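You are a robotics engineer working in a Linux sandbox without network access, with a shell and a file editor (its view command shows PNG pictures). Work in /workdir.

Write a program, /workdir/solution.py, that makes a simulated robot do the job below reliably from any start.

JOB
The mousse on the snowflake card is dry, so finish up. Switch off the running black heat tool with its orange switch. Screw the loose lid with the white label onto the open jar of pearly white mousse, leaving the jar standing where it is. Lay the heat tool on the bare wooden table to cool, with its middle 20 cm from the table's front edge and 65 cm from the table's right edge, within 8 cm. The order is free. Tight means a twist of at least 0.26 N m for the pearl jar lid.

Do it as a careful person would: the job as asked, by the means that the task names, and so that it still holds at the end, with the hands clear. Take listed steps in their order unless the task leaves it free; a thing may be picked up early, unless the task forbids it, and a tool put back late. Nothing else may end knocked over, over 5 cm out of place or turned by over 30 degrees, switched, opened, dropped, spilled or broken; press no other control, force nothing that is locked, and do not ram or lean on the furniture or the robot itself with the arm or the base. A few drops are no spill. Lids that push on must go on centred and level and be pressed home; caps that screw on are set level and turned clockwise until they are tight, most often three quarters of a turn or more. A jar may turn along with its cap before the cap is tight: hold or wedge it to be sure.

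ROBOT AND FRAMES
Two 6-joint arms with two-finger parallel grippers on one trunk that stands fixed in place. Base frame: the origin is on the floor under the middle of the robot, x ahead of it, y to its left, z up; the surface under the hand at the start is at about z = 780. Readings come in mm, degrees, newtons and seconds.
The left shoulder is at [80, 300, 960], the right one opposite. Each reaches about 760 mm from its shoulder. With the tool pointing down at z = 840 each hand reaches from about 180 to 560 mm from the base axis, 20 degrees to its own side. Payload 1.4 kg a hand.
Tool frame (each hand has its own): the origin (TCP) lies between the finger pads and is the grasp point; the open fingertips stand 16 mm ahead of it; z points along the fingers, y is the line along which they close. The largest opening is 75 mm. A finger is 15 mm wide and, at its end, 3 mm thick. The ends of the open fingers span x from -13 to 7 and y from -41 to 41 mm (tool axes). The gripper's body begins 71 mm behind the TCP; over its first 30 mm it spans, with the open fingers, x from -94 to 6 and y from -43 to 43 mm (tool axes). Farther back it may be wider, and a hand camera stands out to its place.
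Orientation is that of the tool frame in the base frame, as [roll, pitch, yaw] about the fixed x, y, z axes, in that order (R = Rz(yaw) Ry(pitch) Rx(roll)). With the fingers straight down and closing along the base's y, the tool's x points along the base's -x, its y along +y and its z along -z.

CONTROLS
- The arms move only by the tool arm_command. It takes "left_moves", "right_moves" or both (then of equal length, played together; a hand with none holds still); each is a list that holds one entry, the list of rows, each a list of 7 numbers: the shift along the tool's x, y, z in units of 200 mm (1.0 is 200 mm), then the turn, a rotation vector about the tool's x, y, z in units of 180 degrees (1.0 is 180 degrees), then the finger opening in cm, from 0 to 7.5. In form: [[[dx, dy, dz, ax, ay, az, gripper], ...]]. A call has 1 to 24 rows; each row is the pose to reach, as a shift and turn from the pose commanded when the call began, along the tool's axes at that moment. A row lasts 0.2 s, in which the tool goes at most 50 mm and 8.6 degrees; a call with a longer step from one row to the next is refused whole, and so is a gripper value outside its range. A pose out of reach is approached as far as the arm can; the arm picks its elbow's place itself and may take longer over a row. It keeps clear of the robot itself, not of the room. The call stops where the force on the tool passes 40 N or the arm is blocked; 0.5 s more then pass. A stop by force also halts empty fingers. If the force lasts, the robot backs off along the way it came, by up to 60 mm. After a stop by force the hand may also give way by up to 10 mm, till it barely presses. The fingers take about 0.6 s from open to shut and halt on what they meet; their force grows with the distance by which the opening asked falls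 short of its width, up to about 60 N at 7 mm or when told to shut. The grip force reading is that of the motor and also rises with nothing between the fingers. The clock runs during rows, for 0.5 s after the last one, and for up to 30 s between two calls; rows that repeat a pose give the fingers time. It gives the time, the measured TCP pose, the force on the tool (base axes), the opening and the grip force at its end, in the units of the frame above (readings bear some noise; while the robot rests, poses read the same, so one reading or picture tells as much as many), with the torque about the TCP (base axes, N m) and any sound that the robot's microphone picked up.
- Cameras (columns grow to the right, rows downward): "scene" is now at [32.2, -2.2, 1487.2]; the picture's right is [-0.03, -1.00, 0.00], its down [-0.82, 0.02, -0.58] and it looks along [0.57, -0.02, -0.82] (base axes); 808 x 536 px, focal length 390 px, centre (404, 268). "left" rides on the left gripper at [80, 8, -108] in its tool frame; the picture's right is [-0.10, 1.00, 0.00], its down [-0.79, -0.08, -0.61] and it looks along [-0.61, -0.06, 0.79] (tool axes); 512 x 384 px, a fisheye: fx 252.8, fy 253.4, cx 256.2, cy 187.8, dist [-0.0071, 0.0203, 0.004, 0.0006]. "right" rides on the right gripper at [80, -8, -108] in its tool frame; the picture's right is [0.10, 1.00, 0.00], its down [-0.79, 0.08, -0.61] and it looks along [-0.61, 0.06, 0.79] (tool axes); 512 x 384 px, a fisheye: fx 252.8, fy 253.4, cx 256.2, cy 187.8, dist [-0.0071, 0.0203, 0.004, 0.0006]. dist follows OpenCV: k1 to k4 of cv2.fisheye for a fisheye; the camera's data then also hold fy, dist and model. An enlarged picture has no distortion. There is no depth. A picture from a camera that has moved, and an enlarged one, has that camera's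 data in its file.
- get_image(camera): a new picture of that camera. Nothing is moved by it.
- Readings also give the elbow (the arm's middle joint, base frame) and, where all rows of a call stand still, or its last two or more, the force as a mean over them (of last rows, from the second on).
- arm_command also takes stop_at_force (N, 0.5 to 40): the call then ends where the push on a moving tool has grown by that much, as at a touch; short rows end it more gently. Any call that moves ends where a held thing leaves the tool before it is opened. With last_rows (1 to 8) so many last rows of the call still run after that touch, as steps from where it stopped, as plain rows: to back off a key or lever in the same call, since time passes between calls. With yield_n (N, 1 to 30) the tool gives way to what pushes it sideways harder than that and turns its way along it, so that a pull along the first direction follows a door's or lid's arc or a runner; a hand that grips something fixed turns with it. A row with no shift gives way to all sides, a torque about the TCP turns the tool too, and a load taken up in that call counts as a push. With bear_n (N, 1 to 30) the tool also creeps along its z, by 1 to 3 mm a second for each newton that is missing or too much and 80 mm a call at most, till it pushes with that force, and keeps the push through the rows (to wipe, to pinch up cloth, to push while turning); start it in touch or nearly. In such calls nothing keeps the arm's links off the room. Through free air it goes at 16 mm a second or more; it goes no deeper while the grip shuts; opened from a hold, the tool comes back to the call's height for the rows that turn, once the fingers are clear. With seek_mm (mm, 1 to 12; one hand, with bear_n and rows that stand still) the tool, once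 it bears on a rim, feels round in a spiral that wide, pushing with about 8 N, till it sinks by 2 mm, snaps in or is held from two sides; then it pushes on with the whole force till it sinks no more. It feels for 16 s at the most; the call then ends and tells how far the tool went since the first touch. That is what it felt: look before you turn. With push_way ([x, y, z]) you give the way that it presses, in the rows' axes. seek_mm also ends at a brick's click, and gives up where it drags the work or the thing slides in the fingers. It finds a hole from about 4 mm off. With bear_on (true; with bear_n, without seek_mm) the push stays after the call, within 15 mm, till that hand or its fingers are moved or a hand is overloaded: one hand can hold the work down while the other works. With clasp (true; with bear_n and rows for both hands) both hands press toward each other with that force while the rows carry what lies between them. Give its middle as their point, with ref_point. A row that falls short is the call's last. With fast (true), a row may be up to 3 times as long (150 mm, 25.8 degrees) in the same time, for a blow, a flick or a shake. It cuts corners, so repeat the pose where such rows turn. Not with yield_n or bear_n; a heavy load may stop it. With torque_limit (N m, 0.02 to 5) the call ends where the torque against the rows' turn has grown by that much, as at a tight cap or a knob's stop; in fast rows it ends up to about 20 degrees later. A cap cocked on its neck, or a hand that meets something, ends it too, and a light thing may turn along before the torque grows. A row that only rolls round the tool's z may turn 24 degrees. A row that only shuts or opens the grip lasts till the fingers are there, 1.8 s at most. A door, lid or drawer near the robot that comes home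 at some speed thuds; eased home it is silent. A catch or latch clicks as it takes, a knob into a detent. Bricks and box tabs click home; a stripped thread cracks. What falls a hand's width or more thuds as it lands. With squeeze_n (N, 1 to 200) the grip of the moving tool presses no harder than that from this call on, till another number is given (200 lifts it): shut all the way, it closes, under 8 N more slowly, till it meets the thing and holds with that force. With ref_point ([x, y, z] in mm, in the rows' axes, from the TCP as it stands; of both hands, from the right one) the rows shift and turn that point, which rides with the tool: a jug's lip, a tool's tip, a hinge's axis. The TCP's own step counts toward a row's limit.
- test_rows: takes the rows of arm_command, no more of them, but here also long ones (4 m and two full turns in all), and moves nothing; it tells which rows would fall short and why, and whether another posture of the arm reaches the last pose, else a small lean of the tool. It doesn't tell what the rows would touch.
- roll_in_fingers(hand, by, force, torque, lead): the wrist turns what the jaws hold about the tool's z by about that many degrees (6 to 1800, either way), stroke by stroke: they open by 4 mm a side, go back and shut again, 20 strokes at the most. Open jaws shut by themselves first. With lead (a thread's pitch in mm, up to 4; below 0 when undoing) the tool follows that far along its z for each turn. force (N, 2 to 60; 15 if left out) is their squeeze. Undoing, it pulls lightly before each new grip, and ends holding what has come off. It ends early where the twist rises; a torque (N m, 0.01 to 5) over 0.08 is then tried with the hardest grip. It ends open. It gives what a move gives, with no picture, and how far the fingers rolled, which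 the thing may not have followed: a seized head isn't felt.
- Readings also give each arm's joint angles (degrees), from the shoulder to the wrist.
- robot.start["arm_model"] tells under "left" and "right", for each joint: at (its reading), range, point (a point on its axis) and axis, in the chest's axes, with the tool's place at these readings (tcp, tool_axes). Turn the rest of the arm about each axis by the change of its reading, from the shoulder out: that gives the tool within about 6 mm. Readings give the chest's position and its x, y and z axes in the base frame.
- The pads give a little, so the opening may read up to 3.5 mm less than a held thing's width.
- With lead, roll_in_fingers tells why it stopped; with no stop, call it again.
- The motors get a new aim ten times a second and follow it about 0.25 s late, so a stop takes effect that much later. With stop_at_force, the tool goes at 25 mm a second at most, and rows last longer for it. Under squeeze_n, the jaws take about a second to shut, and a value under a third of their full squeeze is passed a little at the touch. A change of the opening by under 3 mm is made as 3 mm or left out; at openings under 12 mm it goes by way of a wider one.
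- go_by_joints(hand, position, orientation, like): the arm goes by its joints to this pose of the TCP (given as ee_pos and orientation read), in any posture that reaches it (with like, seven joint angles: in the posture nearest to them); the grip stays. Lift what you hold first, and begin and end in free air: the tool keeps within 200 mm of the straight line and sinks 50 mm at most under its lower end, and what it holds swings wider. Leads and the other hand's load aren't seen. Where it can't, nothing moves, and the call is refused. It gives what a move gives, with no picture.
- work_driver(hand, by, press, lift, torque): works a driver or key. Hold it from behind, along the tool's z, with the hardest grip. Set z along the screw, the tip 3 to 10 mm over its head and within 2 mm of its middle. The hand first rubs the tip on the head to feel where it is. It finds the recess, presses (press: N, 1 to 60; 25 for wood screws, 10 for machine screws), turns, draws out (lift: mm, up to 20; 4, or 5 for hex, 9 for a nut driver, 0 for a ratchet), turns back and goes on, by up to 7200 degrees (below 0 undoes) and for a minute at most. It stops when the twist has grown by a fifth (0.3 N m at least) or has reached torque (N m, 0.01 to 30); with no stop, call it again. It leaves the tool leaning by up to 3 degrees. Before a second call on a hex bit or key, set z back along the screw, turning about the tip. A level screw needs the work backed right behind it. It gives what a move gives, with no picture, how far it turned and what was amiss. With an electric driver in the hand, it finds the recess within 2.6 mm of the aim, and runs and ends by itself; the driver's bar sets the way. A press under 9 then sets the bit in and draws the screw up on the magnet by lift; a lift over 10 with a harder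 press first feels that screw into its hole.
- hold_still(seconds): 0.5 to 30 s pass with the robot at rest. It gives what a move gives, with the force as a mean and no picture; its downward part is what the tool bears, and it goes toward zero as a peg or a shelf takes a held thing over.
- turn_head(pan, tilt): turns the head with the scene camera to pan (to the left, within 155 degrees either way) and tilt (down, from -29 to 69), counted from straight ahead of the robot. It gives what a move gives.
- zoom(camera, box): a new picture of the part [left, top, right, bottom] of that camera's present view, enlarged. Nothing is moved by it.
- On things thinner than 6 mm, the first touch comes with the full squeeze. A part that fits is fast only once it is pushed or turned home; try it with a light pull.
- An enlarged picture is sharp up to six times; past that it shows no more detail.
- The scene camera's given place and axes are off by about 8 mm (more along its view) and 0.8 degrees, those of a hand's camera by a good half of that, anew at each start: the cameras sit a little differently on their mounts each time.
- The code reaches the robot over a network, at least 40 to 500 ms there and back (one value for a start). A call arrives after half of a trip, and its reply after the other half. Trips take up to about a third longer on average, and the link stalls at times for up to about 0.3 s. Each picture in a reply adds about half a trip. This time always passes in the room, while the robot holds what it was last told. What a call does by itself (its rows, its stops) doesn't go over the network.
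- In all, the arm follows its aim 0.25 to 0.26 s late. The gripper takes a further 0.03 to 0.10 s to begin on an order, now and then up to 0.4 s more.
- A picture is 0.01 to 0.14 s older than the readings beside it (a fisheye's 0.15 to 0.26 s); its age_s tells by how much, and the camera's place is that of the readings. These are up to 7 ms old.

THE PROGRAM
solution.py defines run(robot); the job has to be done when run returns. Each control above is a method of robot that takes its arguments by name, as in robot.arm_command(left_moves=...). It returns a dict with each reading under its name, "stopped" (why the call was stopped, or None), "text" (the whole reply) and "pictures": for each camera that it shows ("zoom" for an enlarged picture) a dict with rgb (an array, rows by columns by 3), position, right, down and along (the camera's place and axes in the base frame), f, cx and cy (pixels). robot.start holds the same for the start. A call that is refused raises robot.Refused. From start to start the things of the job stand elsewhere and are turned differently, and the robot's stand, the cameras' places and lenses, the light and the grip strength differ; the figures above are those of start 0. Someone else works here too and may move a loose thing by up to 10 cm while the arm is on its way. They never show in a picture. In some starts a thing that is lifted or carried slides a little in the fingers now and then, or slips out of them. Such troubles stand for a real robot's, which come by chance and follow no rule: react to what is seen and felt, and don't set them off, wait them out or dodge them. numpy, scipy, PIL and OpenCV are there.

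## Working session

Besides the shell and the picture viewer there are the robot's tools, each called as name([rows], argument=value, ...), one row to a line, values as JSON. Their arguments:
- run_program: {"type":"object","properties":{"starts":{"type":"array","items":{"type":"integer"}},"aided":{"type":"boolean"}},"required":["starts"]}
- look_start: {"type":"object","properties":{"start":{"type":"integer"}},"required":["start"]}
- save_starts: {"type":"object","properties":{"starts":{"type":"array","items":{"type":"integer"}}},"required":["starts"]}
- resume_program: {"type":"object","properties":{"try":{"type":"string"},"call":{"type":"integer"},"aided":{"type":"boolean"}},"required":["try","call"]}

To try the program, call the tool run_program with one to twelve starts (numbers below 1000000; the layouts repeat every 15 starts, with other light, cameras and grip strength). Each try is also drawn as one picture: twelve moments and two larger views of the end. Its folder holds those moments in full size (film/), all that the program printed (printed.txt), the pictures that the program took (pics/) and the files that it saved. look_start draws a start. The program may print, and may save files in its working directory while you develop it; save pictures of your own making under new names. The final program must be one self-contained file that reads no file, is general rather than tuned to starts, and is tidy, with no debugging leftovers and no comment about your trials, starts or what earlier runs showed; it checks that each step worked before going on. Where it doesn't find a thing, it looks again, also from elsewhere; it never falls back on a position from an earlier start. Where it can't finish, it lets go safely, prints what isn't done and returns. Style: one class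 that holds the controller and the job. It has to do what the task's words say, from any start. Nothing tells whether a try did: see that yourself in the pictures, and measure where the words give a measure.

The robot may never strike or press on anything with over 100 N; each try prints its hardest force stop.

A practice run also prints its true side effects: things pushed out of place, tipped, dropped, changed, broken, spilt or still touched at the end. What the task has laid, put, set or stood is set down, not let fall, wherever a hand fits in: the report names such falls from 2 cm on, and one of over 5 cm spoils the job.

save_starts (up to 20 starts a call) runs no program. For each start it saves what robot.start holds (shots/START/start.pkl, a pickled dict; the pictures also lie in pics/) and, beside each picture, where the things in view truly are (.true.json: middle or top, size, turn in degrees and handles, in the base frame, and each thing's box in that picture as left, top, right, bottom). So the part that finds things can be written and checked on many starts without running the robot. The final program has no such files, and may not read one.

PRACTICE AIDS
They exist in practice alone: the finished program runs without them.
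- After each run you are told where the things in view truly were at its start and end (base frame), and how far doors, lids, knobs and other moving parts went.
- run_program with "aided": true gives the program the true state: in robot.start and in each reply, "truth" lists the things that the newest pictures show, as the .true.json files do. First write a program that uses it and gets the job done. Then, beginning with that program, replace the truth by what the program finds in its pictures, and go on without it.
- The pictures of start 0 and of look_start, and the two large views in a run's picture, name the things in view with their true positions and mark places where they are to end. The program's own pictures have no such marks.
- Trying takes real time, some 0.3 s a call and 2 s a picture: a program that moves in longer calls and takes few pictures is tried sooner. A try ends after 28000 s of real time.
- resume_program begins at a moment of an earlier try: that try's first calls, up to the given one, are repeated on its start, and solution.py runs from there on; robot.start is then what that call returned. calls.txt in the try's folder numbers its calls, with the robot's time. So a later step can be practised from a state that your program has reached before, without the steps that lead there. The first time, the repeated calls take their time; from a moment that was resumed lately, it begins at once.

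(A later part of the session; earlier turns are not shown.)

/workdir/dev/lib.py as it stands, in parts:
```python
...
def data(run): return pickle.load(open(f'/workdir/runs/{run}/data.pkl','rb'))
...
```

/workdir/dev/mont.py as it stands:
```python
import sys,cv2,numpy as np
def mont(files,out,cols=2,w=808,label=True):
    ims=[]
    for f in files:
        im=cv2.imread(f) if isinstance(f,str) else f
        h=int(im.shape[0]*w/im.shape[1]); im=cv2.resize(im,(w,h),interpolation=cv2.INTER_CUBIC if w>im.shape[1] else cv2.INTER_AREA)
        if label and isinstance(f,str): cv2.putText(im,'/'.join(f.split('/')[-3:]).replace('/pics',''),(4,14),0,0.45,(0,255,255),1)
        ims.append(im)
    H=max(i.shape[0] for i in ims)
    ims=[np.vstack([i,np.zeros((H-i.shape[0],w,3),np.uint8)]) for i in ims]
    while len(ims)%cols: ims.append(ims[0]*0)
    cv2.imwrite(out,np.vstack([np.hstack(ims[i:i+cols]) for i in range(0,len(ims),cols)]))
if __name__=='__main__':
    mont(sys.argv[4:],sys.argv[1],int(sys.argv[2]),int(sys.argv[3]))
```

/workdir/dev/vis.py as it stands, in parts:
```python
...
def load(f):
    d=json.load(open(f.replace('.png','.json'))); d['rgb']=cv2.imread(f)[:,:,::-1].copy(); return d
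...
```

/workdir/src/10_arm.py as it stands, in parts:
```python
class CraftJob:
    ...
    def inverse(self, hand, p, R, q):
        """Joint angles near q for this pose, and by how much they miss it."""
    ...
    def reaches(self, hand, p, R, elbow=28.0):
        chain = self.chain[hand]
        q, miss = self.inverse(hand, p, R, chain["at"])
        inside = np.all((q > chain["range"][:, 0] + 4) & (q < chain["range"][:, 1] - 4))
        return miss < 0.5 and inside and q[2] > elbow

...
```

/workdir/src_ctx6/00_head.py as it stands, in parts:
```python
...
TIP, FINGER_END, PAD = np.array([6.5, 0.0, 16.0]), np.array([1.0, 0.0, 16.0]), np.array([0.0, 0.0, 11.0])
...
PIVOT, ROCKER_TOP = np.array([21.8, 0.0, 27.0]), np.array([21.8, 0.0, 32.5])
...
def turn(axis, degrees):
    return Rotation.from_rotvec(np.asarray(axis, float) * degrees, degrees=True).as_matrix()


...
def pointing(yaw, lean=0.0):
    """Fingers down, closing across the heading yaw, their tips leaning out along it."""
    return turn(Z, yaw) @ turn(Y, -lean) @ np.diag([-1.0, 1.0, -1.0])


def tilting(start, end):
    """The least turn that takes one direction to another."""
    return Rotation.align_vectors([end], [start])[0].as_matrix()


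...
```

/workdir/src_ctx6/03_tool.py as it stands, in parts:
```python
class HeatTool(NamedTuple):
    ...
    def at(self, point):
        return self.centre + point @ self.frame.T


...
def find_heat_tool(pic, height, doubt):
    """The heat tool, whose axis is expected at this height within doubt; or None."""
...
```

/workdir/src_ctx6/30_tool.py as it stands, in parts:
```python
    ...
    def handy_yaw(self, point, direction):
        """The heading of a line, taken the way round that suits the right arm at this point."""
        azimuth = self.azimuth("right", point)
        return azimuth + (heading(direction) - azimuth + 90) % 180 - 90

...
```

```bash
cd /workdir && for s in 61235 81452 104674 9563; do echo == $s; grep -n -B14 -A22 -m1 Trouble runs/040_start$s/log.txt | cut -c1-220; done
```

```text
== 61235
1-eat_tool/carry_heat_tool r t 18.9 [ 488.9 -138.1  922.4] F [-5.4 -2.3 -0.5] T [-6.  4. -2.] w 74.9  
2-    tool [ 501.6 -114.5  816.4] [47.6 -1.8  0.6] 11.8 True end [-4.5 -7.9 59.7]
3-    tool [ 502.5 -114.4  814.7] [47.3 -2.4  0.6] 11.8 True end [17.   1.9 28.6]
4-l/carry_heat_tool/settle r t 26.4 [517.3 -95.9 816.8] F [-4.7 -1.5  0.7] T [1. 5. 7.] w 74.9  
5-grip r t 27.9 [518.9 -95.  816.4] F [-4.2 -1.8  0.9] T [ 4. -9.  7.] w 51.4  
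6-ool/carry_heat_tool/bear r t 30.6 [520.9 -92.7 820.3] F [ 5.4  2.3 -4.2] T [-19.   9.   0.] w 51.4  
7-l/carry_heat_tool/settle r t 32.6 [517.  -97.3 836.1] F [ 3.9  2.2 -5.1] T [-4. -2.  3.] w 51.4  
8-eat_tool/carry_heat_tool r t 35.3 [ 452.7 -148.6  859.3] F [-0.4 -0.4  1.1] T [  8. -13.   3.] w 12.9  stopped in row 10 (right hand): the held thing left the tool; the commanded pose is now the measured one
9:Trouble: the right hand was stopped: stopped in row 10 (right hand): the held thing left the tool; the commanded pose is now the measured one
10-grip r t 37.0 [ 453.  -148.7  859.6] F [0.6 0.3 0.3] T [ 0.  6. -1.] w 74.5  
11-eat_tool/carry_heat_tool r t 51.9 [ 444.9 -187.5  919. ] F [-5.  -1.2 -0.9] T [-4.  6. -4.] w 74.5  
12-    tool [ 453.8 -158.9  816.6] [71.6 -2.3  1.4] 12.9 True end [-4.5 -1.3 58. ]
13-    tool [ 454.1 -158.6  814.7] [71.2 -2.4  1.3] 11.8 True end [20.5  0.7 30.7]
14-l/carry_heat_tool/settle r t 59.5 [ 462.2 -135.6  817.1] F [ 0.8 -1.   2.3] T [2. 3. 4.] w 74.5  
15-grip r t 61.2 [ 462.6 -135.3  817.2] F [ 0.  -0.9  1.9] T [-3.  6.  3.] w 51.4  
16-ool/carry_heat_tool/bear r t 63.9 [ 463.5 -135.8  820.1] F [ 4.7  1.3 -4.2] T [-15.   3.  -7.] w 51.4  
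17-l/carry_heat_tool/settle r t 66.0 [ 458.  -139.5  834.6] F [ 1.1  0.  -5.2] T [-14.   0.  -5.] w 51.4  
18-l/carry_heat_tool/settle r t 67.5 [ 460.1 -138.2  836.8] F [-0.3  0.4 -4.6] T [-10.   1.   0.] w 51.4  
19-eat_tool/carry_heat_tool r t 71.0 [ 363.5 -218.   838.6] F [ 6.4  0.1 -4.2] T [-19.   5.   0.] w 51.4  
20-eat_tool/carry_heat_tool r t 72.9 [ 360.4 -213.7  825.8] F [-2.7 -1.1 -1.8] T [-2. -5.  7.] w 51.4  
21-grip r t 84.2 [ 364.6 -212.5  809.5] F [-0.3 -0.7  2.8] T [-10.  10.  -6.] w 74.5  
22-grip r t 101.5 [ 353.8 -230.9  939.3] F [-4.3 -1.1 -1.7] T [ 0. -6.  4.] w 14.3  
23-    tool [ 361.1 -233.3  801.5] [94.  -3.5  1.3] 19.6 True end [11.1 12.  92.7]
24-    tool [ 361.  -234.1  801.8] [93.9 -3.8  1.4] 19.8 True end [21.7  2.7 79.2]
25-    tool [ 360.9 -236.3  802.3] [94.  -3.6  1.3] 19.4 True end [24.4 -0.7 53. ]
26-_off/level_rocker/settle r t 111.5 [ 362.  -217.3  858.3] F [-1.1 -0.1  1.3] T [6. 5. 5.] w 14.3  
27-_off/level_rocker/settle r t 112.8 [ 362.2 -218.9  858.4] F [ 5.1  0.9 -1.1] T [ 5.  2. -5.] w 14.3  
28-ch_off/level_rocker/bear r t 115.0 [ 362.9 -218.7  856.2] F [-0.6 -0.5  2.9] T [1. 2. 2.] w 14.3  
29-ch_off/level_rocker/bear r t 117.9 [ 362.6 -221.1  852.3] F [-1.9 -0.  11.2] T [-6. -1. -2.] w 14.3  
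30-ch_off/level_rocker/bear r t 120.8 [ 361.8 -219.6  854. ] F [0.1 0.1 0.6] T [ 2. -1. -1.] w 14.3  
31-/switch_off/level_rocker r t 122.5 [ 362.9 -219.8  872.3] F [-0.1  0.3 -1.9] T [-4. -3. -3.] w 14.3  
== 81452
1-eat_tool/carry_heat_tool r t 15.1 [ 596.7 -179.1  928.8] F [-9.8 -1.1 -2.5] T [-2. -1. -5.] w 74.9  
2-    tool [ 607.7 -164.4  818.2] [45.4 -1.2 -4.1] 11.9 True end [ 3.3 -3.4 63.7]
3-    tool [ 605.9 -162.6  817.1] [44.9 -1.7 -4.5] 11.8 True end [18.  -1.5 28.2]
4-l/carry_heat_tool/settle r t 20.7 [ 624.6 -144.4  816. ] F [ 0.3 -0.9  1.9] T [4. 4. 3.] w 74.9  
5-l/carry_heat_tool/settle r t 21.7 [ 623.1 -146.2  813.9] F [12.5  1.5 -0.9] T [0. 5. 8.] w 74.9  
6-l/carry_heat_tool/settle r t 22.7 [ 621.9 -147.8  813.3] F [ 8.1  2.1 -0.3] T [-6.  7. -1.] w 74.9  
7-l/carry_heat_tool/settle r t 23.7 [ 620.8 -145.7  816.9] F [-0.8  0.  -1.9] T [ 1. -4. -2.] w 74.9  
8-grip r t 25.4 [ 621.5 -144.7  817.8] F [ 7.   1.2 -0.4] T [6. 8. 0.] w 51.5  
9-ool/carry_heat_tool/bear r t 27.4 [ 620.5 -144.6  820.8] F [ 9.5  1.8 -2.6] T [-16.   5.   0.] w 51.5  
10-l/carry_heat_tool/settle r t 29.3 [ 618.8 -147.9  835.1] F [ 3.3  0.9 -4.7] T [-9. -5. -2.] w 51.5  
11-eat_tool/carry_heat_tool r t 31.6 [ 572.9 -188.2  859.2] F [-0.6  0.   0.1] T [1. 5. 3.] w 13.3  stopped in row 7 (right hand): the held thing left the tool; the commanded pose is now the measured one
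12:Trouble: the right hand was stopped: stopped in row 7 (right hand): the held thing left the tool; the commanded pose is now the measured one
13-grip r t 33.0 [ 572.8 -188.1  859.2] F [-0.3  0.1 -0.5] T [ 3. -3. -5.] w 74.5  
14-eat_tool/carry_heat_tool r t 44.9 [ 561.9 -207.1  924.3] F [-7.5 -0.3 -2. ] T [-3. -2. -8.] w 74.5  
15-    tool [ 571.4 -194.8  817. ] [53.1 -0.2 -4.2] 13.1 True end [ 4.1 -5.3 61.2]
16-    tool [ 570.1 -192.5  816. ] [53.1 -1.3 -4.4] 12.5 True end [15.4 -2.4 28. ]
17-l/carry_heat_tool/settle r t 50.2 [ 582.1 -175.1  814.4] F [-3.9 -0.2  0.8] T [3. 5. 6.] w 74.5  
18-l/carry_heat_tool/settle r t 51.2 [ 584.4 -173.6  815.7] F [-2.  -0.6 -0.5] T [ 3. -1.  6.] w 74.5  
19-grip r t 52.4 [ 584.  -172.6  815.9] F [-2.1 -0.8 -0.1] T [ 12. -11.   6.] w 51.9  
20-ool/carry_heat_tool/bear r t 54.5 [ 585.8 -173.7  818.5] F [ 8.4  1.2 -2.3] T [-19.   9.  -3.] w 51.9  
21-l/carry_heat_tool/settle r t 56.3 [ 579.  -175.7  830.1] F [ 2.3  0.8 -4.7] T [-15.   1.  -2.] w 51.9  
22-l/carry_heat_tool/settle r t 57.4 [ 580.  -173.7  836.4] F [-1.   0.1 -5.4] T [-10.  -6.   5.] w 51.9  
23-eat_tool/carry_heat_tool r t 61.6 [ 429.8 -288.9  836.1] F [ 2.8 -0.7 -3.4] T [-11.   2.   1.] w 51.5  
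24-eat_tool/carry_heat_tool r t 63.2 [ 426.8 -282.9  826.2] F [-2.8  0.6 -1.1] T [-11.   0.   9.] w 51.5  
25-grip r t 72.3 [ 434.1 -279.   806. ] F [ 1.4 -0.6  0.3] T [ 4. -6.  4.] w 74.5  
26-grip r t 85.6 [ 436.4 -284.7  934.5] F [-3.5 -0.2 -0.9] T [ 2. -4.  0.] w 14.0  
27-    tool [ 429.3 -304.3  801.1] [67.5  0.4 -3. ] 21.8 True end [20.6 -2.  88.2]
28-    tool [ 428.3 -303.4  803.3] [67.4  0.4 -3.2] 20.0 True end [20.3 -0.7 51. ]
29-_off/level_rocker/settle r t 92.6 [ 435.3 -283.2  858.9] F [ 0.4 -0.8  1.7] T [0. 4. 0.] w 14.0  
30-_off/level_rocker/settle r t 93.5 [ 433.9 -282.6  856.4] F [-1.  -0.1  0.9] T [3. 1. 3.] w 14.0  
31-_off/level_rocker/settle r t 94.5 [ 435.3 -283.3  857.6] F [-1.1  0.5 -1.8] T [0. 1. 0.] w 14.0  
32-ch_off/level_rocker/bear r t 96.2 [ 435.9 -283.4  855.7] F [2.  0.1 3.9] T [-5.  4.  0.] w 14.0  
33-ch_off/level_rocker/bear r t 98.5 [ 433.6 -286.   850.9] F [ 0.4  0.7 11.1] T [ 5.  6. -5.] w 14.0  
34-ch_off/level_rocker/bear r t 100.7 [ 433.5 -283.6  853.4] F [1.6 0.1 0.9] T [-1.  4. -3.] w 14.0  
== 104674
1-eat_tool/carry_heat_tool r t 15.7 [ 553.6 -126.8  929.5] F [-12.3  -3.6  -2.7] T [ 4. -8. -1.] w 75.0  
2-    tool [ 552.1 -113.3  818.2] [46.8 -2.1 -0.4] 14.0 True end [ 14.3 -11.3  66.8]
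3-    tool [ 550.9 -114.6  816.4] [46.4 -2.7 -0.5] 11.8 True end [20.7  1.1 27.4]
4-l/carry_heat_tool/settle r t 21.1 [566.6 -97.  816.4] F [-2.  -0.8 -0.1] T [2. 1. 5.] w 75.0  
5-grip r t 22.3 [566.1 -97.1 814.9] F [-5.7 -2.2  1.1] T [  9. -12.   7.] w 51.5  
6-ool/carry_heat_tool/bear r t 24.4 [568.6 -96.9 818. ] F [ 7.2  2.4 -3.2] T [-17.   8.  -1.] w 51.7  
7-l/carry_heat_tool/settle r t 26.2 [ 561.1 -100.   829.3] F [ 6.   1.5 -3.4] T [-10.  -5.   2.] w 51.7  
8-l/carry_heat_tool/settle r t 27.5 [ 558.9 -101.3  831.6] F [-0.7  0.2 -4.4] T [-5.  0.  2.] w 51.7  
9-l/carry_heat_tool/settle r t 28.7 [562.9 -98.3 836.4] F [-3.  -0.6 -2.6] T [-3. -2.  6.] w 51.5  
10-eat_tool/carry_heat_tool r t 32.5 [ 460.9 -193.1  854. ] F [ 0.1 -0.9  0.2] T [ 2. -4.  1.] w 13.2  stopped in row 14 (right hand): the held thing left the tool; the commanded pose is now the measured one
11:Trouble: the right hand was stopped: stopped in row 14 (right hand): the held thing left the tool; the commanded pose is now the measured one
12-grip r t 33.9 [ 460.8 -193.2  853.9] F [-0.5 -0.  -0. ] T [ 0.  2. -1.] w 74.6  
13-eat_tool/carry_heat_tool r t 45.6 [ 457.5 -211.8  921.7] F [-3.8  0.2 -0.6] T [-2.  5. -8.] w 74.6  
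14-    tool [ 453.6 -196.   809.9] [ 68.5  -4.  -26.1] 17.3 True end [ 14.  -38.1  54.4]
15-    tool [ 453.2 -194.8  807.5] [ 66.8  -4.4 -27.7] 17.0 True end [ 19.6 -14.5  28.4]
16-l/carry_heat_tool/settle r t 51.2 [ 459.9 -173.4  805.7] F [ 0.6 -1.1  1.2] T [1. 2. 5.] w 74.6  
17-l/carry_heat_tool/settle r t 52.2 [ 460.3 -173.4  806.7] F [-1.8 -0.6 -1.1] T [ 1. -2.  6.] w 74.6  
18-l/carry_heat_tool/settle r t 53.2 [ 464.7 -174.2  809.1] F [ 3.5  0.9 -2. ] T [ 0.  6. -1.] w 74.6  
19-grip r t 54.9 [ 463.5 -174.9  808.6] F [ 2.9  0.6 -0.2] T [-6. 15. -1.] w 51.7  
20-ool/carry_heat_tool/bear r t 57.0 [ 463.  -175.4  812.8] F [ 4.9  0.8 -2.9] T [-22.  12. -12.] w 51.7  
21-l/carry_heat_tool/settle r t 58.8 [ 461.3 -177.1  826.3] F [ 3.   0.8 -4.2] T [-14.  -1.  -5.] w 51.7  
22-eat_tool/carry_heat_tool r t 62.4 [ 392.1 -265.3  833.6] F [ 0.5  1.5 -1.5] T [-4. -3. -5.] w 48.0  
23-eat_tool/carry_heat_tool r t 64.2 [ 392.7 -262.2  832.2] F [ 1.6 -3.8 10.7] T [ 2.  6. 10.] w 48.0  
24-y_heat_tool/let_go/relax r t 66.2 [ 392.9 -262.6  833.7] F [0.  0.2 0.2] T [-1. -3.  2.] w 48.0  
25-grip r t 75.0 [ 393.2 -262.3  833.7] F [ 0.1 -0.1 -0.2] T [-1.  2.  3.] w 74.8  
26-grip r t 88.4 [ 393.7 -255.3  945.2] F [-3.5 -0.5 -1.1] T [ 1. -7.  2.] w 14.3  
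27-    tool [ 391.8 -270.5  801.6] [80.4 -3.1 -1.4] 20.8 True end [22.9 -0.8 97.3]
28-    tool [ 391.6 -272.9  801.8] [80.2 -3.  -1.5] 20.4 True end [23.3  1.6 80.5]
29-    tool [ 390.9 -274.1  802.8] [80.2 -3.  -1.8] 19.3 True end [22.2 -0.1 52.1]
30-_off/level_rocker/settle r t 95.9 [ 393.  -256.3  857.9] F [-0.3  0.1  2.4] T [-1.  4. -3.] w 14.3  
31-ch_off/level_rocker/bear r t 97.6 [ 393.9 -256.3  856.6] F [1.2 0.3 4.1] T [-7.  7.  2.] w 14.3  
32-ch_off/level_rocker/bear r t 99.9 [ 393.7 -259.   852.2] F [ 2.6  0.5 12. ] T [-10.  10.  -5.] w 14.3  
33-ch_off/level_rocker/bear r t 102.2 [ 393.3 -256.9  854.3] F [ 1.4 -0.1  0.4] T [-4.  2. -1.] w 14.3  
== 9563
1-eat_tool/carry_heat_tool r t 17.9 [585.1 -91.3 929.3] F [-1.2 -0.1 -1. ] T [-4.  4. -8.] w 74.9  
2-    tool [601.5 -64.7 814.4] [46.1 -1.2  0.5] 12.2 True end [-13.3  -5.1  66.6]
3-    tool [601.2 -65.  814.4] [45.9 -1.   0.5] 11.8 True end [ 5.   3.3 63.4]
4-    tool [601.9 -68.1 814.1] [47.2 -0.9  1.1] 9.0 True end [22.3  3.2 27.9]
5-l/carry_heat_tool/settle r t 28.1 [615.  -51.8 808.6] F [-6.2 -3.   0.6] T [ 1.  6. -5.] w 74.9  
6-l/carry_heat_tool/settle r t 29.2 [617.4 -50.8 813.2] F [-4.  -2.  -0.6] T [2. 2. 2.] w 74.9  
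7-grip r t 30.6 [618.9 -51.  813.5] F [-1.1 -0.1 -0.7] T [ 5. -8. -5.] w 51.6  
8-ool/carry_heat_tool/bear r t 33.1 [621.4 -49.5 816.4] F [ 8.9  3.8 -2.1] T [-12.   6.  -2.] w 51.6  
9-l/carry_heat_tool/settle r t 35.0 [614.  -54.9 826.2] F [ 4.1  1.4 -4.2] T [-8.  0.  2.] w 51.6  
10-l/carry_heat_tool/settle r t 36.6 [613.6 -52.2 832.3] F [-4.7 -1.8 -4. ] T [ 3. -1.  1.] w 51.6  
11-eat_tool/carry_heat_tool r t 41.4 [ 455.8 -166.   832.6] F [ 0.9  0.5 -5.5] T [-14.   7.  -7.] w 51.6  
12-eat_tool/carry_heat_tool r t 43.1 [ 452.2 -161.2  820.2] F [ 1.7 -0.7 -2. ] T [-3.  4.  1.] w 51.6  
13-grip r t 53.5 [ 450.5 -158.2  803.5] F [-0.1 -0.8  1.3] T [-14.   5.  -3.] w 74.4  
14:Trouble: the switch is out of reach
15-   grasp left [-15.9  10. ]
16-    lid [437.7 209.8 789.9] [2.3 0.9] rel [30.5 19.1 78.4]
17-    lid [439.7 211.8 791. ] [2.3 1.1] rel [23.9  4.5 27.3]
18-    lid [440.6 212.2 791.5] [2.2 1.2] rel [19.2  0.2  1.5]
19-grip l t 89.1 [439.9 212.9 798. ] F [-0.2 -0.3  0.4] T [ 0.  7. -6.] w 72.0  
20-    lid [442.  212.1 790.8] [2.  1.1] rel [-1.2  0.   7.4]
21-    offset [ 16.1 -10.5  59.4] true  held [-1.  -0.1  7.4] [-9.9 -0.2]
22-et_lid_on/hook_lid/relax l t 110.2 [468.2 105.3 824.5] F [ 4.4 -2.1  1.7] T [4. 4. 5.] w 72.0  
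23-p0 -0.06 up [2.7 0.4] l t 116.9 [481.6  96.8 820.8] F [0.4 0.5 7.6] T [-26.  -1.  -5.] w 72.0  
24-p20 0.05 up [2.9 0.5] l t 119.3 [481.5  97.4 819.7] F [-3.5  1.4 12.6] T [ -3. -11.   5.] w 72.0  
25-p0 0.01 up [2.7 0.5] l t 121.7 [482.6  97.3 821.2] F [ 1.5 -0.8  0.9] T [-4. -1.  1.] w 72.0  
26-grip l t 123.4 [482.7  97.5 821.2] F [ 1.3 -0.7  0.6] T [5. 8. 0.] w 74.9  
27-    lid [482.4  95.3 814. ] [2.5 0.7] rel [33.1 14.5 59.2]
28-    lid [482.1  96.6 814.9] [2.3 0.8] rel [23.4 -1.4 27.6]
29-    lid [482.8  96.2 815.2] [2.3 0.8] rel [20.8  0.1  0.7]
30-grip l t 166.0 [483.2  94.3 821.3] F [-1.4  1.  -0.1] T [4. 0. 2.] w 71.8  
31-    lid [483.5  95.5 814.4] [2.4 0.9] rel [-0.2 -0.3  7. ]
32-p0 0.02 up [ 3.7 -0.1] l t 169.0 [478.2  97.4 812. ] F [-1.1  0.9 28.5] T [  0. -35.   2.] w 71.8  
33-p0 0.05 up [ 3.8 -0.2] l t 170.9 [477.9  97.4 811.8] F [-1.6  0.7 31. ] T [-17. -75.   6.] w 71.8  
34-p15 0.19 up [ 3.8 -0.3] l t 173.1 [477.9  97.8 811.3] F [-5.8  2.9 33.5] T [ -44. -129.   21.] w 71.8  
35-p15 0.15 up [ 3.8 -0.2] l t 175.3 [477.8  98.1 811. ] F [-0.1 -0.2 35.8] T [-11. -59.  16.] w 71.8  
36-p15 0.14 up [ 3.7 -0.1] l t 177.5 [477.7  98.  810.9] F [-1.1  0.5 34.8] T [ -4. -33.  14.] w 71.8  
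```

View /workdir/runs/040_start61235/film.png

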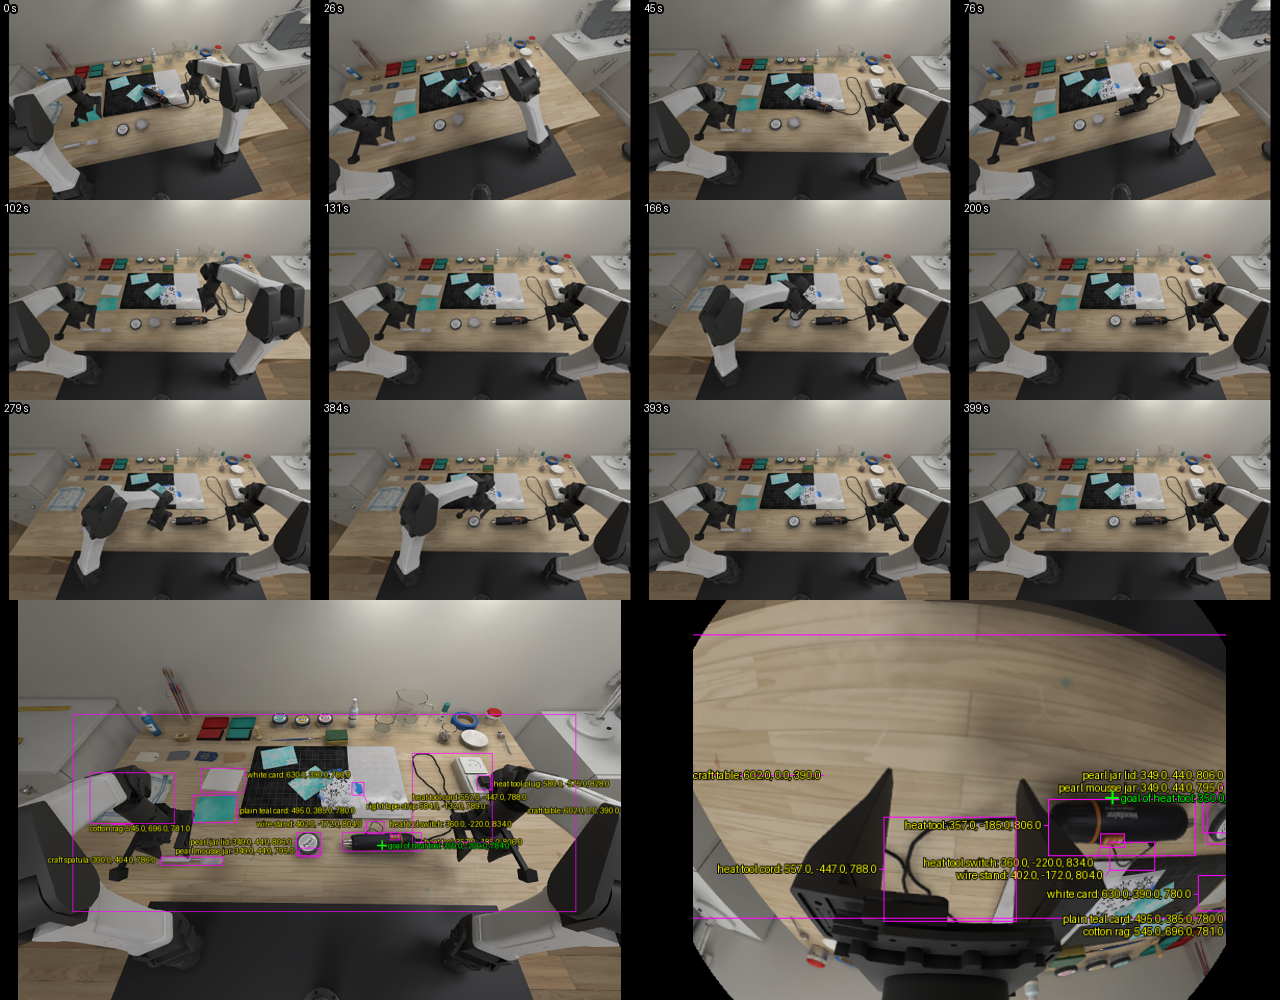

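```bash
cd /workdir && cat dev/lib.py; cat > /tmp/t1.py <<'EOF'
import sys; sys.path.insert(0,'dev')
from lib import *
import pickle
d=pickle.load(open('runs/040_start9563/data.pkl','rb'))
for i,e in enumerate(d):
    if e['tag']=='spot':
        t=find_heat_tool(e['pic'],809,4)
        if t is not None: print(i,t.centre,Rotation.from_matrix(t.frame).as_euler('ZYX',degrees=True),t.rocker_angle,t.running)
EOF
python3 /tmp/t1.py
```

```text
import glob,pickle,sys
exec(''.join(open(f).read() for f in sorted(glob.glob('/workdir/src/[0-8]*.py'))))
np.set_printoptions(precision=2,suppress=True,linewidth=200)
sys.path.insert(0,'/workdir/dev')
from mont import mont
def data(run): return pickle.load(open(f'/workdir/runs/{run}/data.pkl','rb'))
def bgr(pic): return np.ascontiguousarray(pic['rgb'][:,:,::-1])
2 [593.93 -85.68 812.1 ] [44.4   1.17 -1.11] 16.136479282488978 True
9 [ 438.89 -199.7   814.69] [99.65 -1.57  1.93] 15.857797550890949 True
11 [ 439.35 -199.91  814.01] [99.7  -1.54  1.94] 15.943913034591883 True
35 [ 439.17 -199.92  814.18] [99.51 -1.48  1.98] 15.958014877603764 True
37 [ 439.28 -199.86  814.12] [99.73 -1.57  1.94] 15.928157760408986 True
```

```bash
cd /workdir && ls shots | head -30; cat > /tmp/t2.py <<'EOF'
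import sys; sys.path.insert(0,'dev')
from lib import *
class Rb: pass
rb=Rb(); rb.start=pickle.load(open('shots/8/start.pkl','rb'))
j=CraftJob(rb)
print(j.chain['right']['range'], j.chain['right']['at'])
d=data('040_start9563')
t=find_heat_tool(d[11]['pic'],809,4)
for away in (80,50,22,6,1.5):
    R = tilting(Z, t.frame[:, 2]) @ pointing(j.handy_yaw(t.centre, t.frame[:, 1]))
    R = turn(t.frame[:, 1], -2.0 * np.sign(t.rocker_angle)) @ R
    p = t.at(ROCKER_TOP + away * Z) - R @ FINGER_END
    print(away,p,j.inverse('right',p,R,j.chain['right']['at']), j.reaches('right',p,R))
EOF
python3 /tmp/t2.py; cat runs/040_start9563/calls.txt | sed -n 1,12p
```

```text
0
1
10
11
12
13
14
2
3
4
5
6
7
8
9
[[-148.  173.]
 [ -88.  118.]
 [   2.  175.]
 [ -88.   88.]
 [   2.  178.]
 [-118.  118.]] [-0.26 26.76 93.26 59.81 89.66 -0.23]
80 [ 441.62 -181.48  942.92] (array([15.13, 42.71, 54.83, 84.05, 86.29,  5.36]), np.float64(0.009747866318460339)) False
50 [ 440.48 -180.85  912.95] (array([15.25, 42.02, 62.84, 76.73, 86.29,  5.48]), np.float64(6.833726944653468e-05)) True
22 [ 439.42 -180.27  884.98] (array([15.36, 42.33, 68.67, 70.57, 86.29,  5.58]), np.float64(1.181315282423212e-05)) True
6 [ 438.82 -179.94  868.99] (array([15.42, 42.85, 71.46, 67.26, 86.28,  5.65]), np.float64(8.245098602044969e-06)) True
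1.5 [ 438.65 -179.84  864.49] (array([15.44, 43.03, 72.18, 66.35, 86.28,  5.66]), np.float64(7.657682217244315e-06)) True
1 2.3 s arm_command
2 4.7 s arm_command
3 6.2 s turn_head
4 6.5 s get_image
5 8.7 s turn_head
6 8.9 s get_image
7 9.3 s zoom
8 11.1 s turn_head
9 11.3 s get_image
10 13.0 s arm_command
11 13.3 s zoom
12 17.9 s arm_command
```

```bash
cd /workdir && sed -n '/   grasp/,$p' runs/040_start3112/log.txt | cut -c1-170; cat dev/e13.py; cat dev/sumlid.py
```

```text
   grasp left [41. 10.]
    lid [439.9 158.4 791.8] [0.4 0.5] rel [46.9  3.  73.4]
    lid [440.  158.1 792.1] [0.4 0.6] rel [24.5 -2.5 28.2]
    lid [440.3 158.7 792.4] [0.4 0.6] rel [19.3  1.1  3.3]
grip l t 131.7 [439.6 155.9 798.9] F [ 1.5 -0.4  1.3] T [-3.  8. -1.] w 71.5  
    lid [441.2 157.1 792.2] [0.3 0.5] rel [-0.9 -0.2  7. ]
    offset [17.5  9.1 59.9] true  held [-1.2 -0.2  6.6] [-9.3  0.2]
p0 0.00 up [0.5 0. ] l t 154.3 [436.8  71.5 821.7] F [-0.4  0.   7.8] T [  8. -21.   0.] w 71.5  
p20 0.08 up [ 0.3 -0.3] l t 157.0 [438.2  74.6 820.5] F [-0.2  0.2 13.5] T [-17. -38.   8.] w 71.5  
p0 0.01 up [ 0.2 -0.2] l t 159.4 [439.3  74.9 822.5] F [-4.8  2.7  0.2] T [-10.  -9.   1.] w 71.5  
grip l t 161.1 [439.6  75.1 822.7] F [ 0.6 -0.4  0.5] T [-2.  0.  0.] w 75.0  
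    lid [441.1  73.8 815.2] [0.4 0.9] rel [ 35.9 -13.2  57.6]
    lid [442.9  77.2 815.5] [0.6 0.5] rel [21.9  0.7 27.5]
    lid [442.5  77.  815.6] [0.7 0.5] rel [21.6  1.   3.7]
grip l t 209.5 [443.6  74.8 822. ] F [-3.6  2.4  0.5] T [-1. -4. -2.] w 72.0  
    lid [443.4  73.8 815.3] [0.8 0.5] rel [ 2.1 -0.1  6.4]
p0 0.06 up [ 2.  -0.5] l t 212.9 [439.8  78.5 811.9] F [-0.1  0.  27.8] T [-15. -26.   6.] w 72.0  
p0 0.01 up [ 2.2 -0.5] l t 214.9 [440.   78.9 811.4] F [-3.9  2.  31. ] T [-49. -91.   2.] w 72.0  
p15 0.10 up [ 2.2 -0.7] l t 217.4 [440.4  78.8 810.7] F [-6.3  2.9 33.5] T [ -57. -100.   11.] w 72.0  
p15 0.12 up [ 2.3 -0.7] l t 219.9 [440.8  78.3 810.4] F [-5.6  2.7 34.8] T [ -68. -102.   13.] w 72.0  
p15 0.10 up [ 2.4 -0.3] l t 222.3 [440.6  77.8 810.3] F [-4.2  1.9 35.2] T [-24. -42.  11.] w 72.0  
p15 0.14 up [ 2.5 -0.2] l t 224.8 [440.6  77.3 810.2] F [-2.7  1.1 34.8] T [ -3. -16.  14.] w 72.0  
p15 0.14 up [ 2.7 -0.3] l t 227.2 [441.1  77.1 810.1] F [ 0.4 -0.8 35.6] T [  5. -21.  14.] w 72.0  
p15 0.10 up [ 3.  -0.6] l t 229.7 [441.2  77.  810. ] F [-2.2  0.6 35.3] T [  1. -31.  10.] w 72.0  
p15 0.08 up [ 3.2 -0.9] l t 232.1 [441.1  76.6 809.9] F [ 0.5 -1.2 35.4] T [  7. -29.   7.] w 72.0  
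p15 0.07 up [ 3.3 -1.2] l t 234.6 [440.6  76.  809.6] F [-0.7 -0.5 34.7] T [ -4. -34.   7.] w 72.0  
p15 0.09 up [ 3.2 -1.8] l t 237.0 [440.1  75.6 809.3] F [-1.1 -0.2 34.7] T [ -3. -39.   8.] w 72.0  
p15 0.11 up [ 3.1 -2.7] l t 239.5 [439.8  75.4 809.1] F [-2.2 -0.8 35.1] T [ -2. -69.   8.] w 72.0  
p15 0.13 up [ 2.6 -4. ] l t 242.0 [439.3  75.3 808.7] F [-4.8  0.6 34.6] T [ -17. -112.    6.] w 72.0  
p15 0.11 up [ 2.  -5.4] l t 244.5 [439.7  76.3 808.5] F [-4.3 -0.1 34.9] T [ -55. -119.    2.] w 72.0  
p15 0.16 up [ 1.3 -6.5] l t 247.0 [440.7  77.1 808.6] F [-5.4  1.3 34.7] T [ -66. -108.    5.] w 72.0  
p15 0.23 up [ 0.1 -7.8] l t 249.4 [444.3  79.4 808.9] F [-4.5  1.2 34.8] T [-83. -97.  10.] w 72.0  
p5 0.22 up [-0.8 -8.7] l t 251.9 [446.7  80.4 808.9] F [-1.6 -0.9 35. ] T [-93. -82.   8.] w 72.0  
p5 0.18 up [ -2.1 -10.1] l t 254.4 [449.2  81.1 808.8] F [-0.8 -1.7 35.1] T [-94. -73.   2.] w 72.0  
p-1 -0.03 up [ -4.  -10.2] l t 257.3 [453.7  78.8 820.2] F [-4.   2.8  3. ] T [ -7. -12.  -6.] w 72.0  
grip l t 258.6 [453.5  78.5 819.3] F [-2.1  0.8  2.3] T [ 5. -1.  0.] w 75.0  
    lid [453.9  80.7 812.9] [0.6 0.9] rel [27.8 -0.2 31.8]
    lid [456.9  81.7 813.2] [0.4 0.6] rel [23.  -0.6 29.9]
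    lid [456.8  80.9 813.6] [0.4 0.6] rel [20.8 -0.7  2.2]
grip l t 290.7 [455.6  80.3 822.5] F [-1.1  0.3 -0.1] T [-2.  1.  2.] w 71.8  
    lid [455.2  79.9 813.4] [0.4 0.6] rel [ 2.1 -0.   8.9]
p0 -0.02 up [ 1.3 -0.2] l t 294.2 [451.9  82.3 814.9] F [-0.2 -0.2 26.7] T [-4. -1. -2.] w 71.8  
p0 0.01 up [ 1.6 -0.3] l t 296.3 [451.2  83.  811.9] F [ 1.8 -1.  28.8] T [-2.  0.  1.] w 71.8  
p15 0.12 up [ 1.6 -0.4] l t 298.7 [451.   82.3 810.9] F [-1.5  0.9 33.7] T [-9. -8. 12.] w 71.8  
p15 0.14 up [ 1.6 -0.4] l t 301.1 [450.8  81.8 810.6] F [-1.2  0.7 34.9] T [-15. -16.  14.] w 71.8  
p15 0.06 up [ 1.7 -0.3] l t 303.6 [450.2  81.3 810.5] F [-1.3  0.7 35. ] T [-14. -13.   6.] w 71.8  
p15 0.28 up [ 1.8 -0.1] l t 306.1 [449.9  80.8 810.4] F [-2.4  0.9 35. ] T [ -8. -21.  28.] w 71.8  
p5 0.31 up [ 1.9 -0. ] l t 308.5 [449.9  80.8 810.3] F [-2.7  0.9 34.5] T [  4. -28.  31.] w 71.8  
p5 0.36 up [1.9 0. ] l t 311.0 [449.8  80.7 810.3] F [-1.7  0.2 35.5] T [  1. -19.  36.] w 71.8  
p5 0.42 up [1.9 0.1] l t 313.4 [449.8  80.7 810.4] F [-0.4 -0.7 35.4] T [  9. -23.  42.] w 71.8  
p5 0.40 up [2.  0.1] l t 315.8 [449.8  81.  810.4] F [-1.7  0.4 34.6] T [  6. -30.  40.] w 71.8  
p5 0.44 up [2. 0.] l t 318.3 [449.8  81.  810.3] F [-0.5 -0.5 35.4] T [  6. -24.  44.] w 71.8  
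p5 0.43 up [2. 0.] l t 320.8 [449.7  80.8 810.3] F [-1.  -0.3 35.3] T [  6. -28.  43.] w 71.8  
p-3 -0.09 up [0.5 0.7] l t 323.6 [455.   79.3 821.3] F [ 2.4 -1.3  2.7] T [-3.  4. -9.] w 71.8  
grip l t 324.9 [453.4  79.7 819.4] F [ 2.4 -1.   1.6] T [0. 4. 0.] w 75.0  
The job is done.
def run(robot):
    j = Dev(robot); j.verbose = lambda n: 'relax' in n
    import contextlib, io
    out = io.StringIO()
    try:
        with contextlib.redirect_stdout(out): j.clear_hands(); print('The result', j.attempt(j.close_jar))
    finally:
        open('log.txt', 'w').write(out.getvalue()); j.dump()
        print('\n'.join(l for l in out.getvalue().splitlines() if l.startswith(('Trouble', 'While', 'Not', 'The', '   grasp'))), np.round(100 * j.twists()[-6:]), len(j.torques))
import re,sys
for run in sys.argv[1:]:
    print('==',run); line=''
    for l in open(f'/workdir/runs/{run}/log.txt'):
        m=re.match(r'p(-?\d+) (\S+) up \[(.*?)\] (\w) t (\S+) \[(.*?)\] F \[(.*?)\] T \[(.*?)\].*lid \[(.*?)\] (\S+) (\S+) jar \[(.*?)\] (\S+) (\S+)',l)
        if m and m[1] in('15','5'):
            rel=(float(m[10])-float(m[13]))%360; F=[float(v) for v in m[7].split()]; j=m[12].split(', ')
            line+=f"{m[2][1:] if m[2][0]=='0' else m[2]} " if m[1]=='15' and float(m[2])<0.2 else f"\n   {m[1]}:{m[2]} rel{rel:.0f} jar{j[0]},{j[1]},{float(m[13]):.0f} t{m[14]} F{F[0]:.0f},{F[1]:.0f},{F[2]:.0f} "
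        elif l.startswith('grip'):
            if line: print(line); line=''
        elif l.startswith(('      true','Trouble')): print(l.rstrip()[:150])
```

```bash
cd /workdir && sed -n '/   grasp/,$p' runs/040_start81452/log.txt | cut -c1-170
```

```text
   grasp left [-26.6  18. ]
    lid [442.9  97.7 794.8] [-2.2  3.2] rel [32.7 -9.  71. ]
    lid [440.9  99.7 794.8] [-2.1  3.4] rel [31.2  1.2 25.4]
    lid [440.6 102.5 794.7] [-2.2  3.4] rel [20.5  2.2 -1.2]
    lid [441.1 103.5 795.9] [-2.3  3.2] rel [20.2  1.3 -1.4]
grip l t 129.6 [437.8 105.2 802.1] F [ 3.1 -1.9 -0.1] T [-12.  -6.  -3.] w 72.2  
    lid [440.9 103.3 797. ] [-2.2  3.1] rel [-1.5 -0.1  6. ]
    offset [20.4 -9.1 54.1] true  held [-1.5 -0.   5.9] [-18.   -0.1]
    offset [ 13.2 -14.9  56.8] true  held [-1.6 -0.1  5.9] [-18.   -0.1]
et_lid_on/hook_lid/relax l t 150.1 [405.9 -63.  834.4] F [-0.5  0.3  0.2] T [7. 3. 2.] w 72.2  
p0 -0.01 up [-0.5  3.5] l t 156.2 [417.3 -75.7 825.1] F [-2.   2.3  5.8] T [-19.  -4.  -1.] w 72.2  
p20 0.16 up [-0.5  3.9] l t 158.2 [417.8 -75.6 822.7] F [-1.1  1.5 12.4] T [ 4. 23. 14.] w 72.2  
p0 -0.02 up [-0.8  4.2] l t 160.1 [418.9 -75.5 826.6] F [-4.1  4.6 -0.3] T [-4. -3. -2.] w 72.2  
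grip l t 161.1 [418.9 -75.7 826.7] F [-1.   1.6 -0.1] T [ 3.  0. -3.] w 74.9  
    lid [428.4 -56.4 815.9] [-3.5  0.1] rel [24.8  6.5 58.7]
    lid [426.6 -54.4 818.6] [-3.4 -1.4] rel [22.  -0.1 26.6]
    lid [425.  -54.2 819.1] [-3.4 -1.4] rel [19.6  1.   1.5]
grip r t 193.7 [426.3 -55.  825.4] F [-1.5 -0.1  0.9] T [-13.   8.  -7.] w 71.8  
    lid [426.2 -54.7 818.2] [-3.5 -1.3] rel [0.8 0.3 7.1]
p0 -0.03 up [-1.9 -0.8] r t 196.2 [419.6 -55.3 814.3] F [-0.4 -0.2 27.3] T [-8. 13. -3.] w 71.8  
p0 0.02 up [-1.7 -0.7] r t 197.6 [418.9 -53.7 813.5] F [-2.7 -2.4 30.6] T [ 9. -1.  2.] w 71.8  
p15 0.07 up [-1.7 -0.7] r t 199.5 [419.2 -53.3 812.7] F [-1.2 -1.2 33.4] T [ 48. -65.   8.] w 71.8  
p15 0.08 up [-1.8 -0.6] r t 201.3 [419.8 -54.  812.1] F [-2.6 -2.  34.5] T [ 42. -75.   9.] w 71.8  
p15 0.07 up [-2.  -0.3] r t 203.2 [420.3 -54.7 811.8] F [-1.5 -1.5 35.3] T [ 18. -25.   7.] w 71.8  
p15 0.13 up [-2.  -0.2] r t 205.1 [420.4 -55.  811.8] F [ 0.2 -0.1 35.3] T [-10.  18.  13.] w 71.8  
p15 0.11 up [-2.  0.] r t 206.9 [420.3 -55.5 811.6] F [-2.2 -1.6 34.6] T [-6. 15. 11.] w 71.8  
p15 0.09 up [-2.   0.2] r t 208.8 [420.4 -55.7 811.4] F [-0.3 -0.1 35. ] T [-9. 28.  9.] w 71.8  
p15 0.09 up [-2.1  0.4] r t 210.7 [420.2 -55.8 811.2] F [-0.2 -0.4 35.2] T [-2. 41.  9.] w 71.8  
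p15 0.12 up [-1.9  0.7] r t 212.6 [420.1 -55.7 810.9] F [-0.1 -0.9 35.6] T [ 9. 16. 12.] w 71.8  
p15 0.12 up [-1.9  0.9] r t 214.5 [420.  -56.  810.7] F [-0.2 -0.9 35.2] T [11. 11. 12.] w 71.8  
p15 0.14 up [-1.7  1. ] r t 216.4 [420.2 -56.6 810.5] F [ 0.2 -0.1 34.8] T [15. 15. 14.] w 71.8  
p15 0.14 up [-1.6  1.1] r t 218.2 [419.9 -56.7 810.2] F [ 0.4 -0.5 34.8] T [15. 21. 14.] w 71.8  
p15 0.16 up [-1.4  1.1] r t 220.1 [419.7 -56.7 809.8] F [ 0.5 -0.6 35. ] T [17. 16. 16.] w 71.8  
p15 0.15 up [-1.3  1.1] r t 222.0 [419.3 -56.5 809.5] F [-0.  -1.  34.8] T [23.  6. 15.] w 71.8  
p15 0.13 up [-1.  1.] r t 223.8 [419.1 -56.7 809.2] F [-0.7 -1.5 35.1] T [ 35. -22.  14.] w 71.8  
p15 0.13 up [-0.8  1. ] r t 225.7 [418.8 -56.7 809. ] F [-1.7 -1.8 35.4] T [ 50. -50.  15.] w 71.8  
p-0 -0.03 up [-2.2  0.3] r t 228.0 [424.3 -54.7 821.2] F [-2.5 -2.3  3.5] T [  6. -17.  -3.] w 71.8  
grip r t 229.4 [425.  -55.3 822.1] F [-0.2 -0.4  0.2] T [-5.  4.  0.] w 74.9  
    lid [426.3 -60.1 814.4] [-2.5  0.2] rel [23.8 -1.2 33.7]
    lid [425.7 -53.3 815.6] [-3.7 -1.1] rel [19.4 -1.2 31.6]
    lid [426.1 -53.3 816.8] [-3.9 -1.1] rel [26.3  0.7 27.9]
    lid [424.4 -53.7 816.9] [-3.8 -1.2] rel [20.7  0.2  1. ]
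grip r t 254.3 [424.1 -54.6 823. ] F [ 4.1  3.5 -0.1] T [-6.  4.  1.] w 71.8  
    lid [425.  -56.3 816.5] [-3.9 -1. ] rel [2.9 0.1 6.1]
p0 -0.02 up [-2.6 -0.8] r t 256.8 [418.3 -54.8 813.4] F [ 1.5  1.2 27.7] T [-48.  84.  -3.] w 71.8  
p0 -0.02 up [-2.4 -0.7] r t 258.2 [417.  -53.8 810.8] F [ 1.8  1.2 30. ] T [-51.  87.  -3.] w 71.8  
p15 0.05 up [-2.4 -0.4] r t 260.1 [416.9 -53.3 809.9] F [ 1.2 -0.8 33.6] T [-42. 110.   4.] w 71.8  
p15 0.24 up [-2.3 -0.2] r t 261.9 [417.4 -53.7 809.4] F [ 3.4  0.8 35.9] T [-19.  76.  24.] w 71.8  
p5 0.30 up [-2.2 -0. ] r t 263.8 [418.  -54.2 809.3] F [ 1.1 -0.2 34.6] T [-1. 29. 30.] w 71.8  
p5 0.38 up [-2.2  0.1] r t 265.7 [418.  -54.9 809.2] F [-0.9 -2.  34. ] T [ 0. 43. 38.] w 71.8  
p5 0.40 up [-2.2  0.1] r t 267.5 [418.4 -55.4 809. ] F [ 1.  -0.2 36. ] T [-9. 52. 40.] w 71.8  
p5 0.38 up [-2.2  0.4] r t 269.4 [417.9 -55.4 809.1] F [-0.1 -1.1 34.8] T [ 1. 44. 38.] w 71.8  
p5 0.37 up [-2.2  0.5] r t 271.3 [417.8 -55.6 808.9] F [ 0.8 -0.6 35.6] T [ 1. 51. 37.] w 71.8  
p5 0.33 up [-2.1  0.7] r t 273.1 [416.9 -55.5 809.1] F [ 2.6  0.3 35.3] T [-5. 60. 32.] w 71.8  
p5 0.31 up [-2.  1.] r t 275.0 [416.  -56.1 808.9] F [ 1.3 -0.3 34.9] T [ 6. 55. 30.] w 71.8  
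p5 0.36 up [-1.9  1.2] r t 276.9 [415.8 -57.1 809. ] F [ 1.6  0.1 34.6] T [-4. 56. 35.] w 71.8  
p5 0.34 up [-1.7  1.4] r t 278.8 [414.7 -57.4 809. ] F [-0.5 -1.4 34.6] T [13. 42. 33.] w 71.8  
p5 0.33 up [-1.6  1.7] r t 280.6 [414.  -57.8 808.8] F [-0.9 -2.1 35.3] T [20. 44. 32.] w 71.8  
p5 0.37 up [-1.4  1.9] r t 282.4 [413.4 -58.8 808.8] F [ 1.1 -0.6 35.2] T [16. 56. 36.] w 71.8  
p5 0.36 up [-1.2  2.1] r t 284.3 [413.1 -59.5 808.8] F [ 1.6 -0.  35.5] T [18. 50. 35.] w 71.8  
p5 0.41 up [-1.2  2.2] r t 286.2 [412.4 -59.9 808.7] F [ 1.1 -0.8 35.3] T [19. 51. 39.] w 71.8  
p5 0.36 up [-0.8  2.5] r t 288.0 [411.6 -60.7 808.5] F [-0.2 -1.3 34. ] T [21. 41. 35.] w 71.8  
p5 0.39 up [-0.5  2.8] r t 289.9 [410.9 -61.4 808.5] F [ 0.8 -0.5 35.6] T [21. 41. 37.] w 71.8  
p5 0.33 up [-0.3  3. ] r t 291.8 [409.6 -61.1 808.3] F [ 2.1  0.2 34.8] T [27. 50. 31.] w 71.8  
p5 0.32 up [-0.   3.1] r t 293.6 [408.1 -61.5 808.3] F [ 2.1 -0.6 35.2] T [34. 55. 29.] w 71.8  
p5 0.36 up [0.3 3.2] r t 295.5 [407.5 -62.2 808.3] F [ 1.  -0.6 34.6] T [32. 45. 33.] w 71.8  
p5 0.40 up [0.6 3.3] r t 297.4 [406.9 -63.1 808.3] F [ 2.3  0.1 35.5] T [31. 40. 37.] w 71.8  
p-2 -0.08 up [-0.7  2.6] r t 299.6 [412.1 -61.3 819.6] F [-4.5 -3.4  2.7] T [  9. -11.  -7.] w 71.8  
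grip r t 301.0 [412.7 -61.6 820.4] F [2.  1.4 0.2] T [0. 4. 0.] w 74.9  
The job is done.
```

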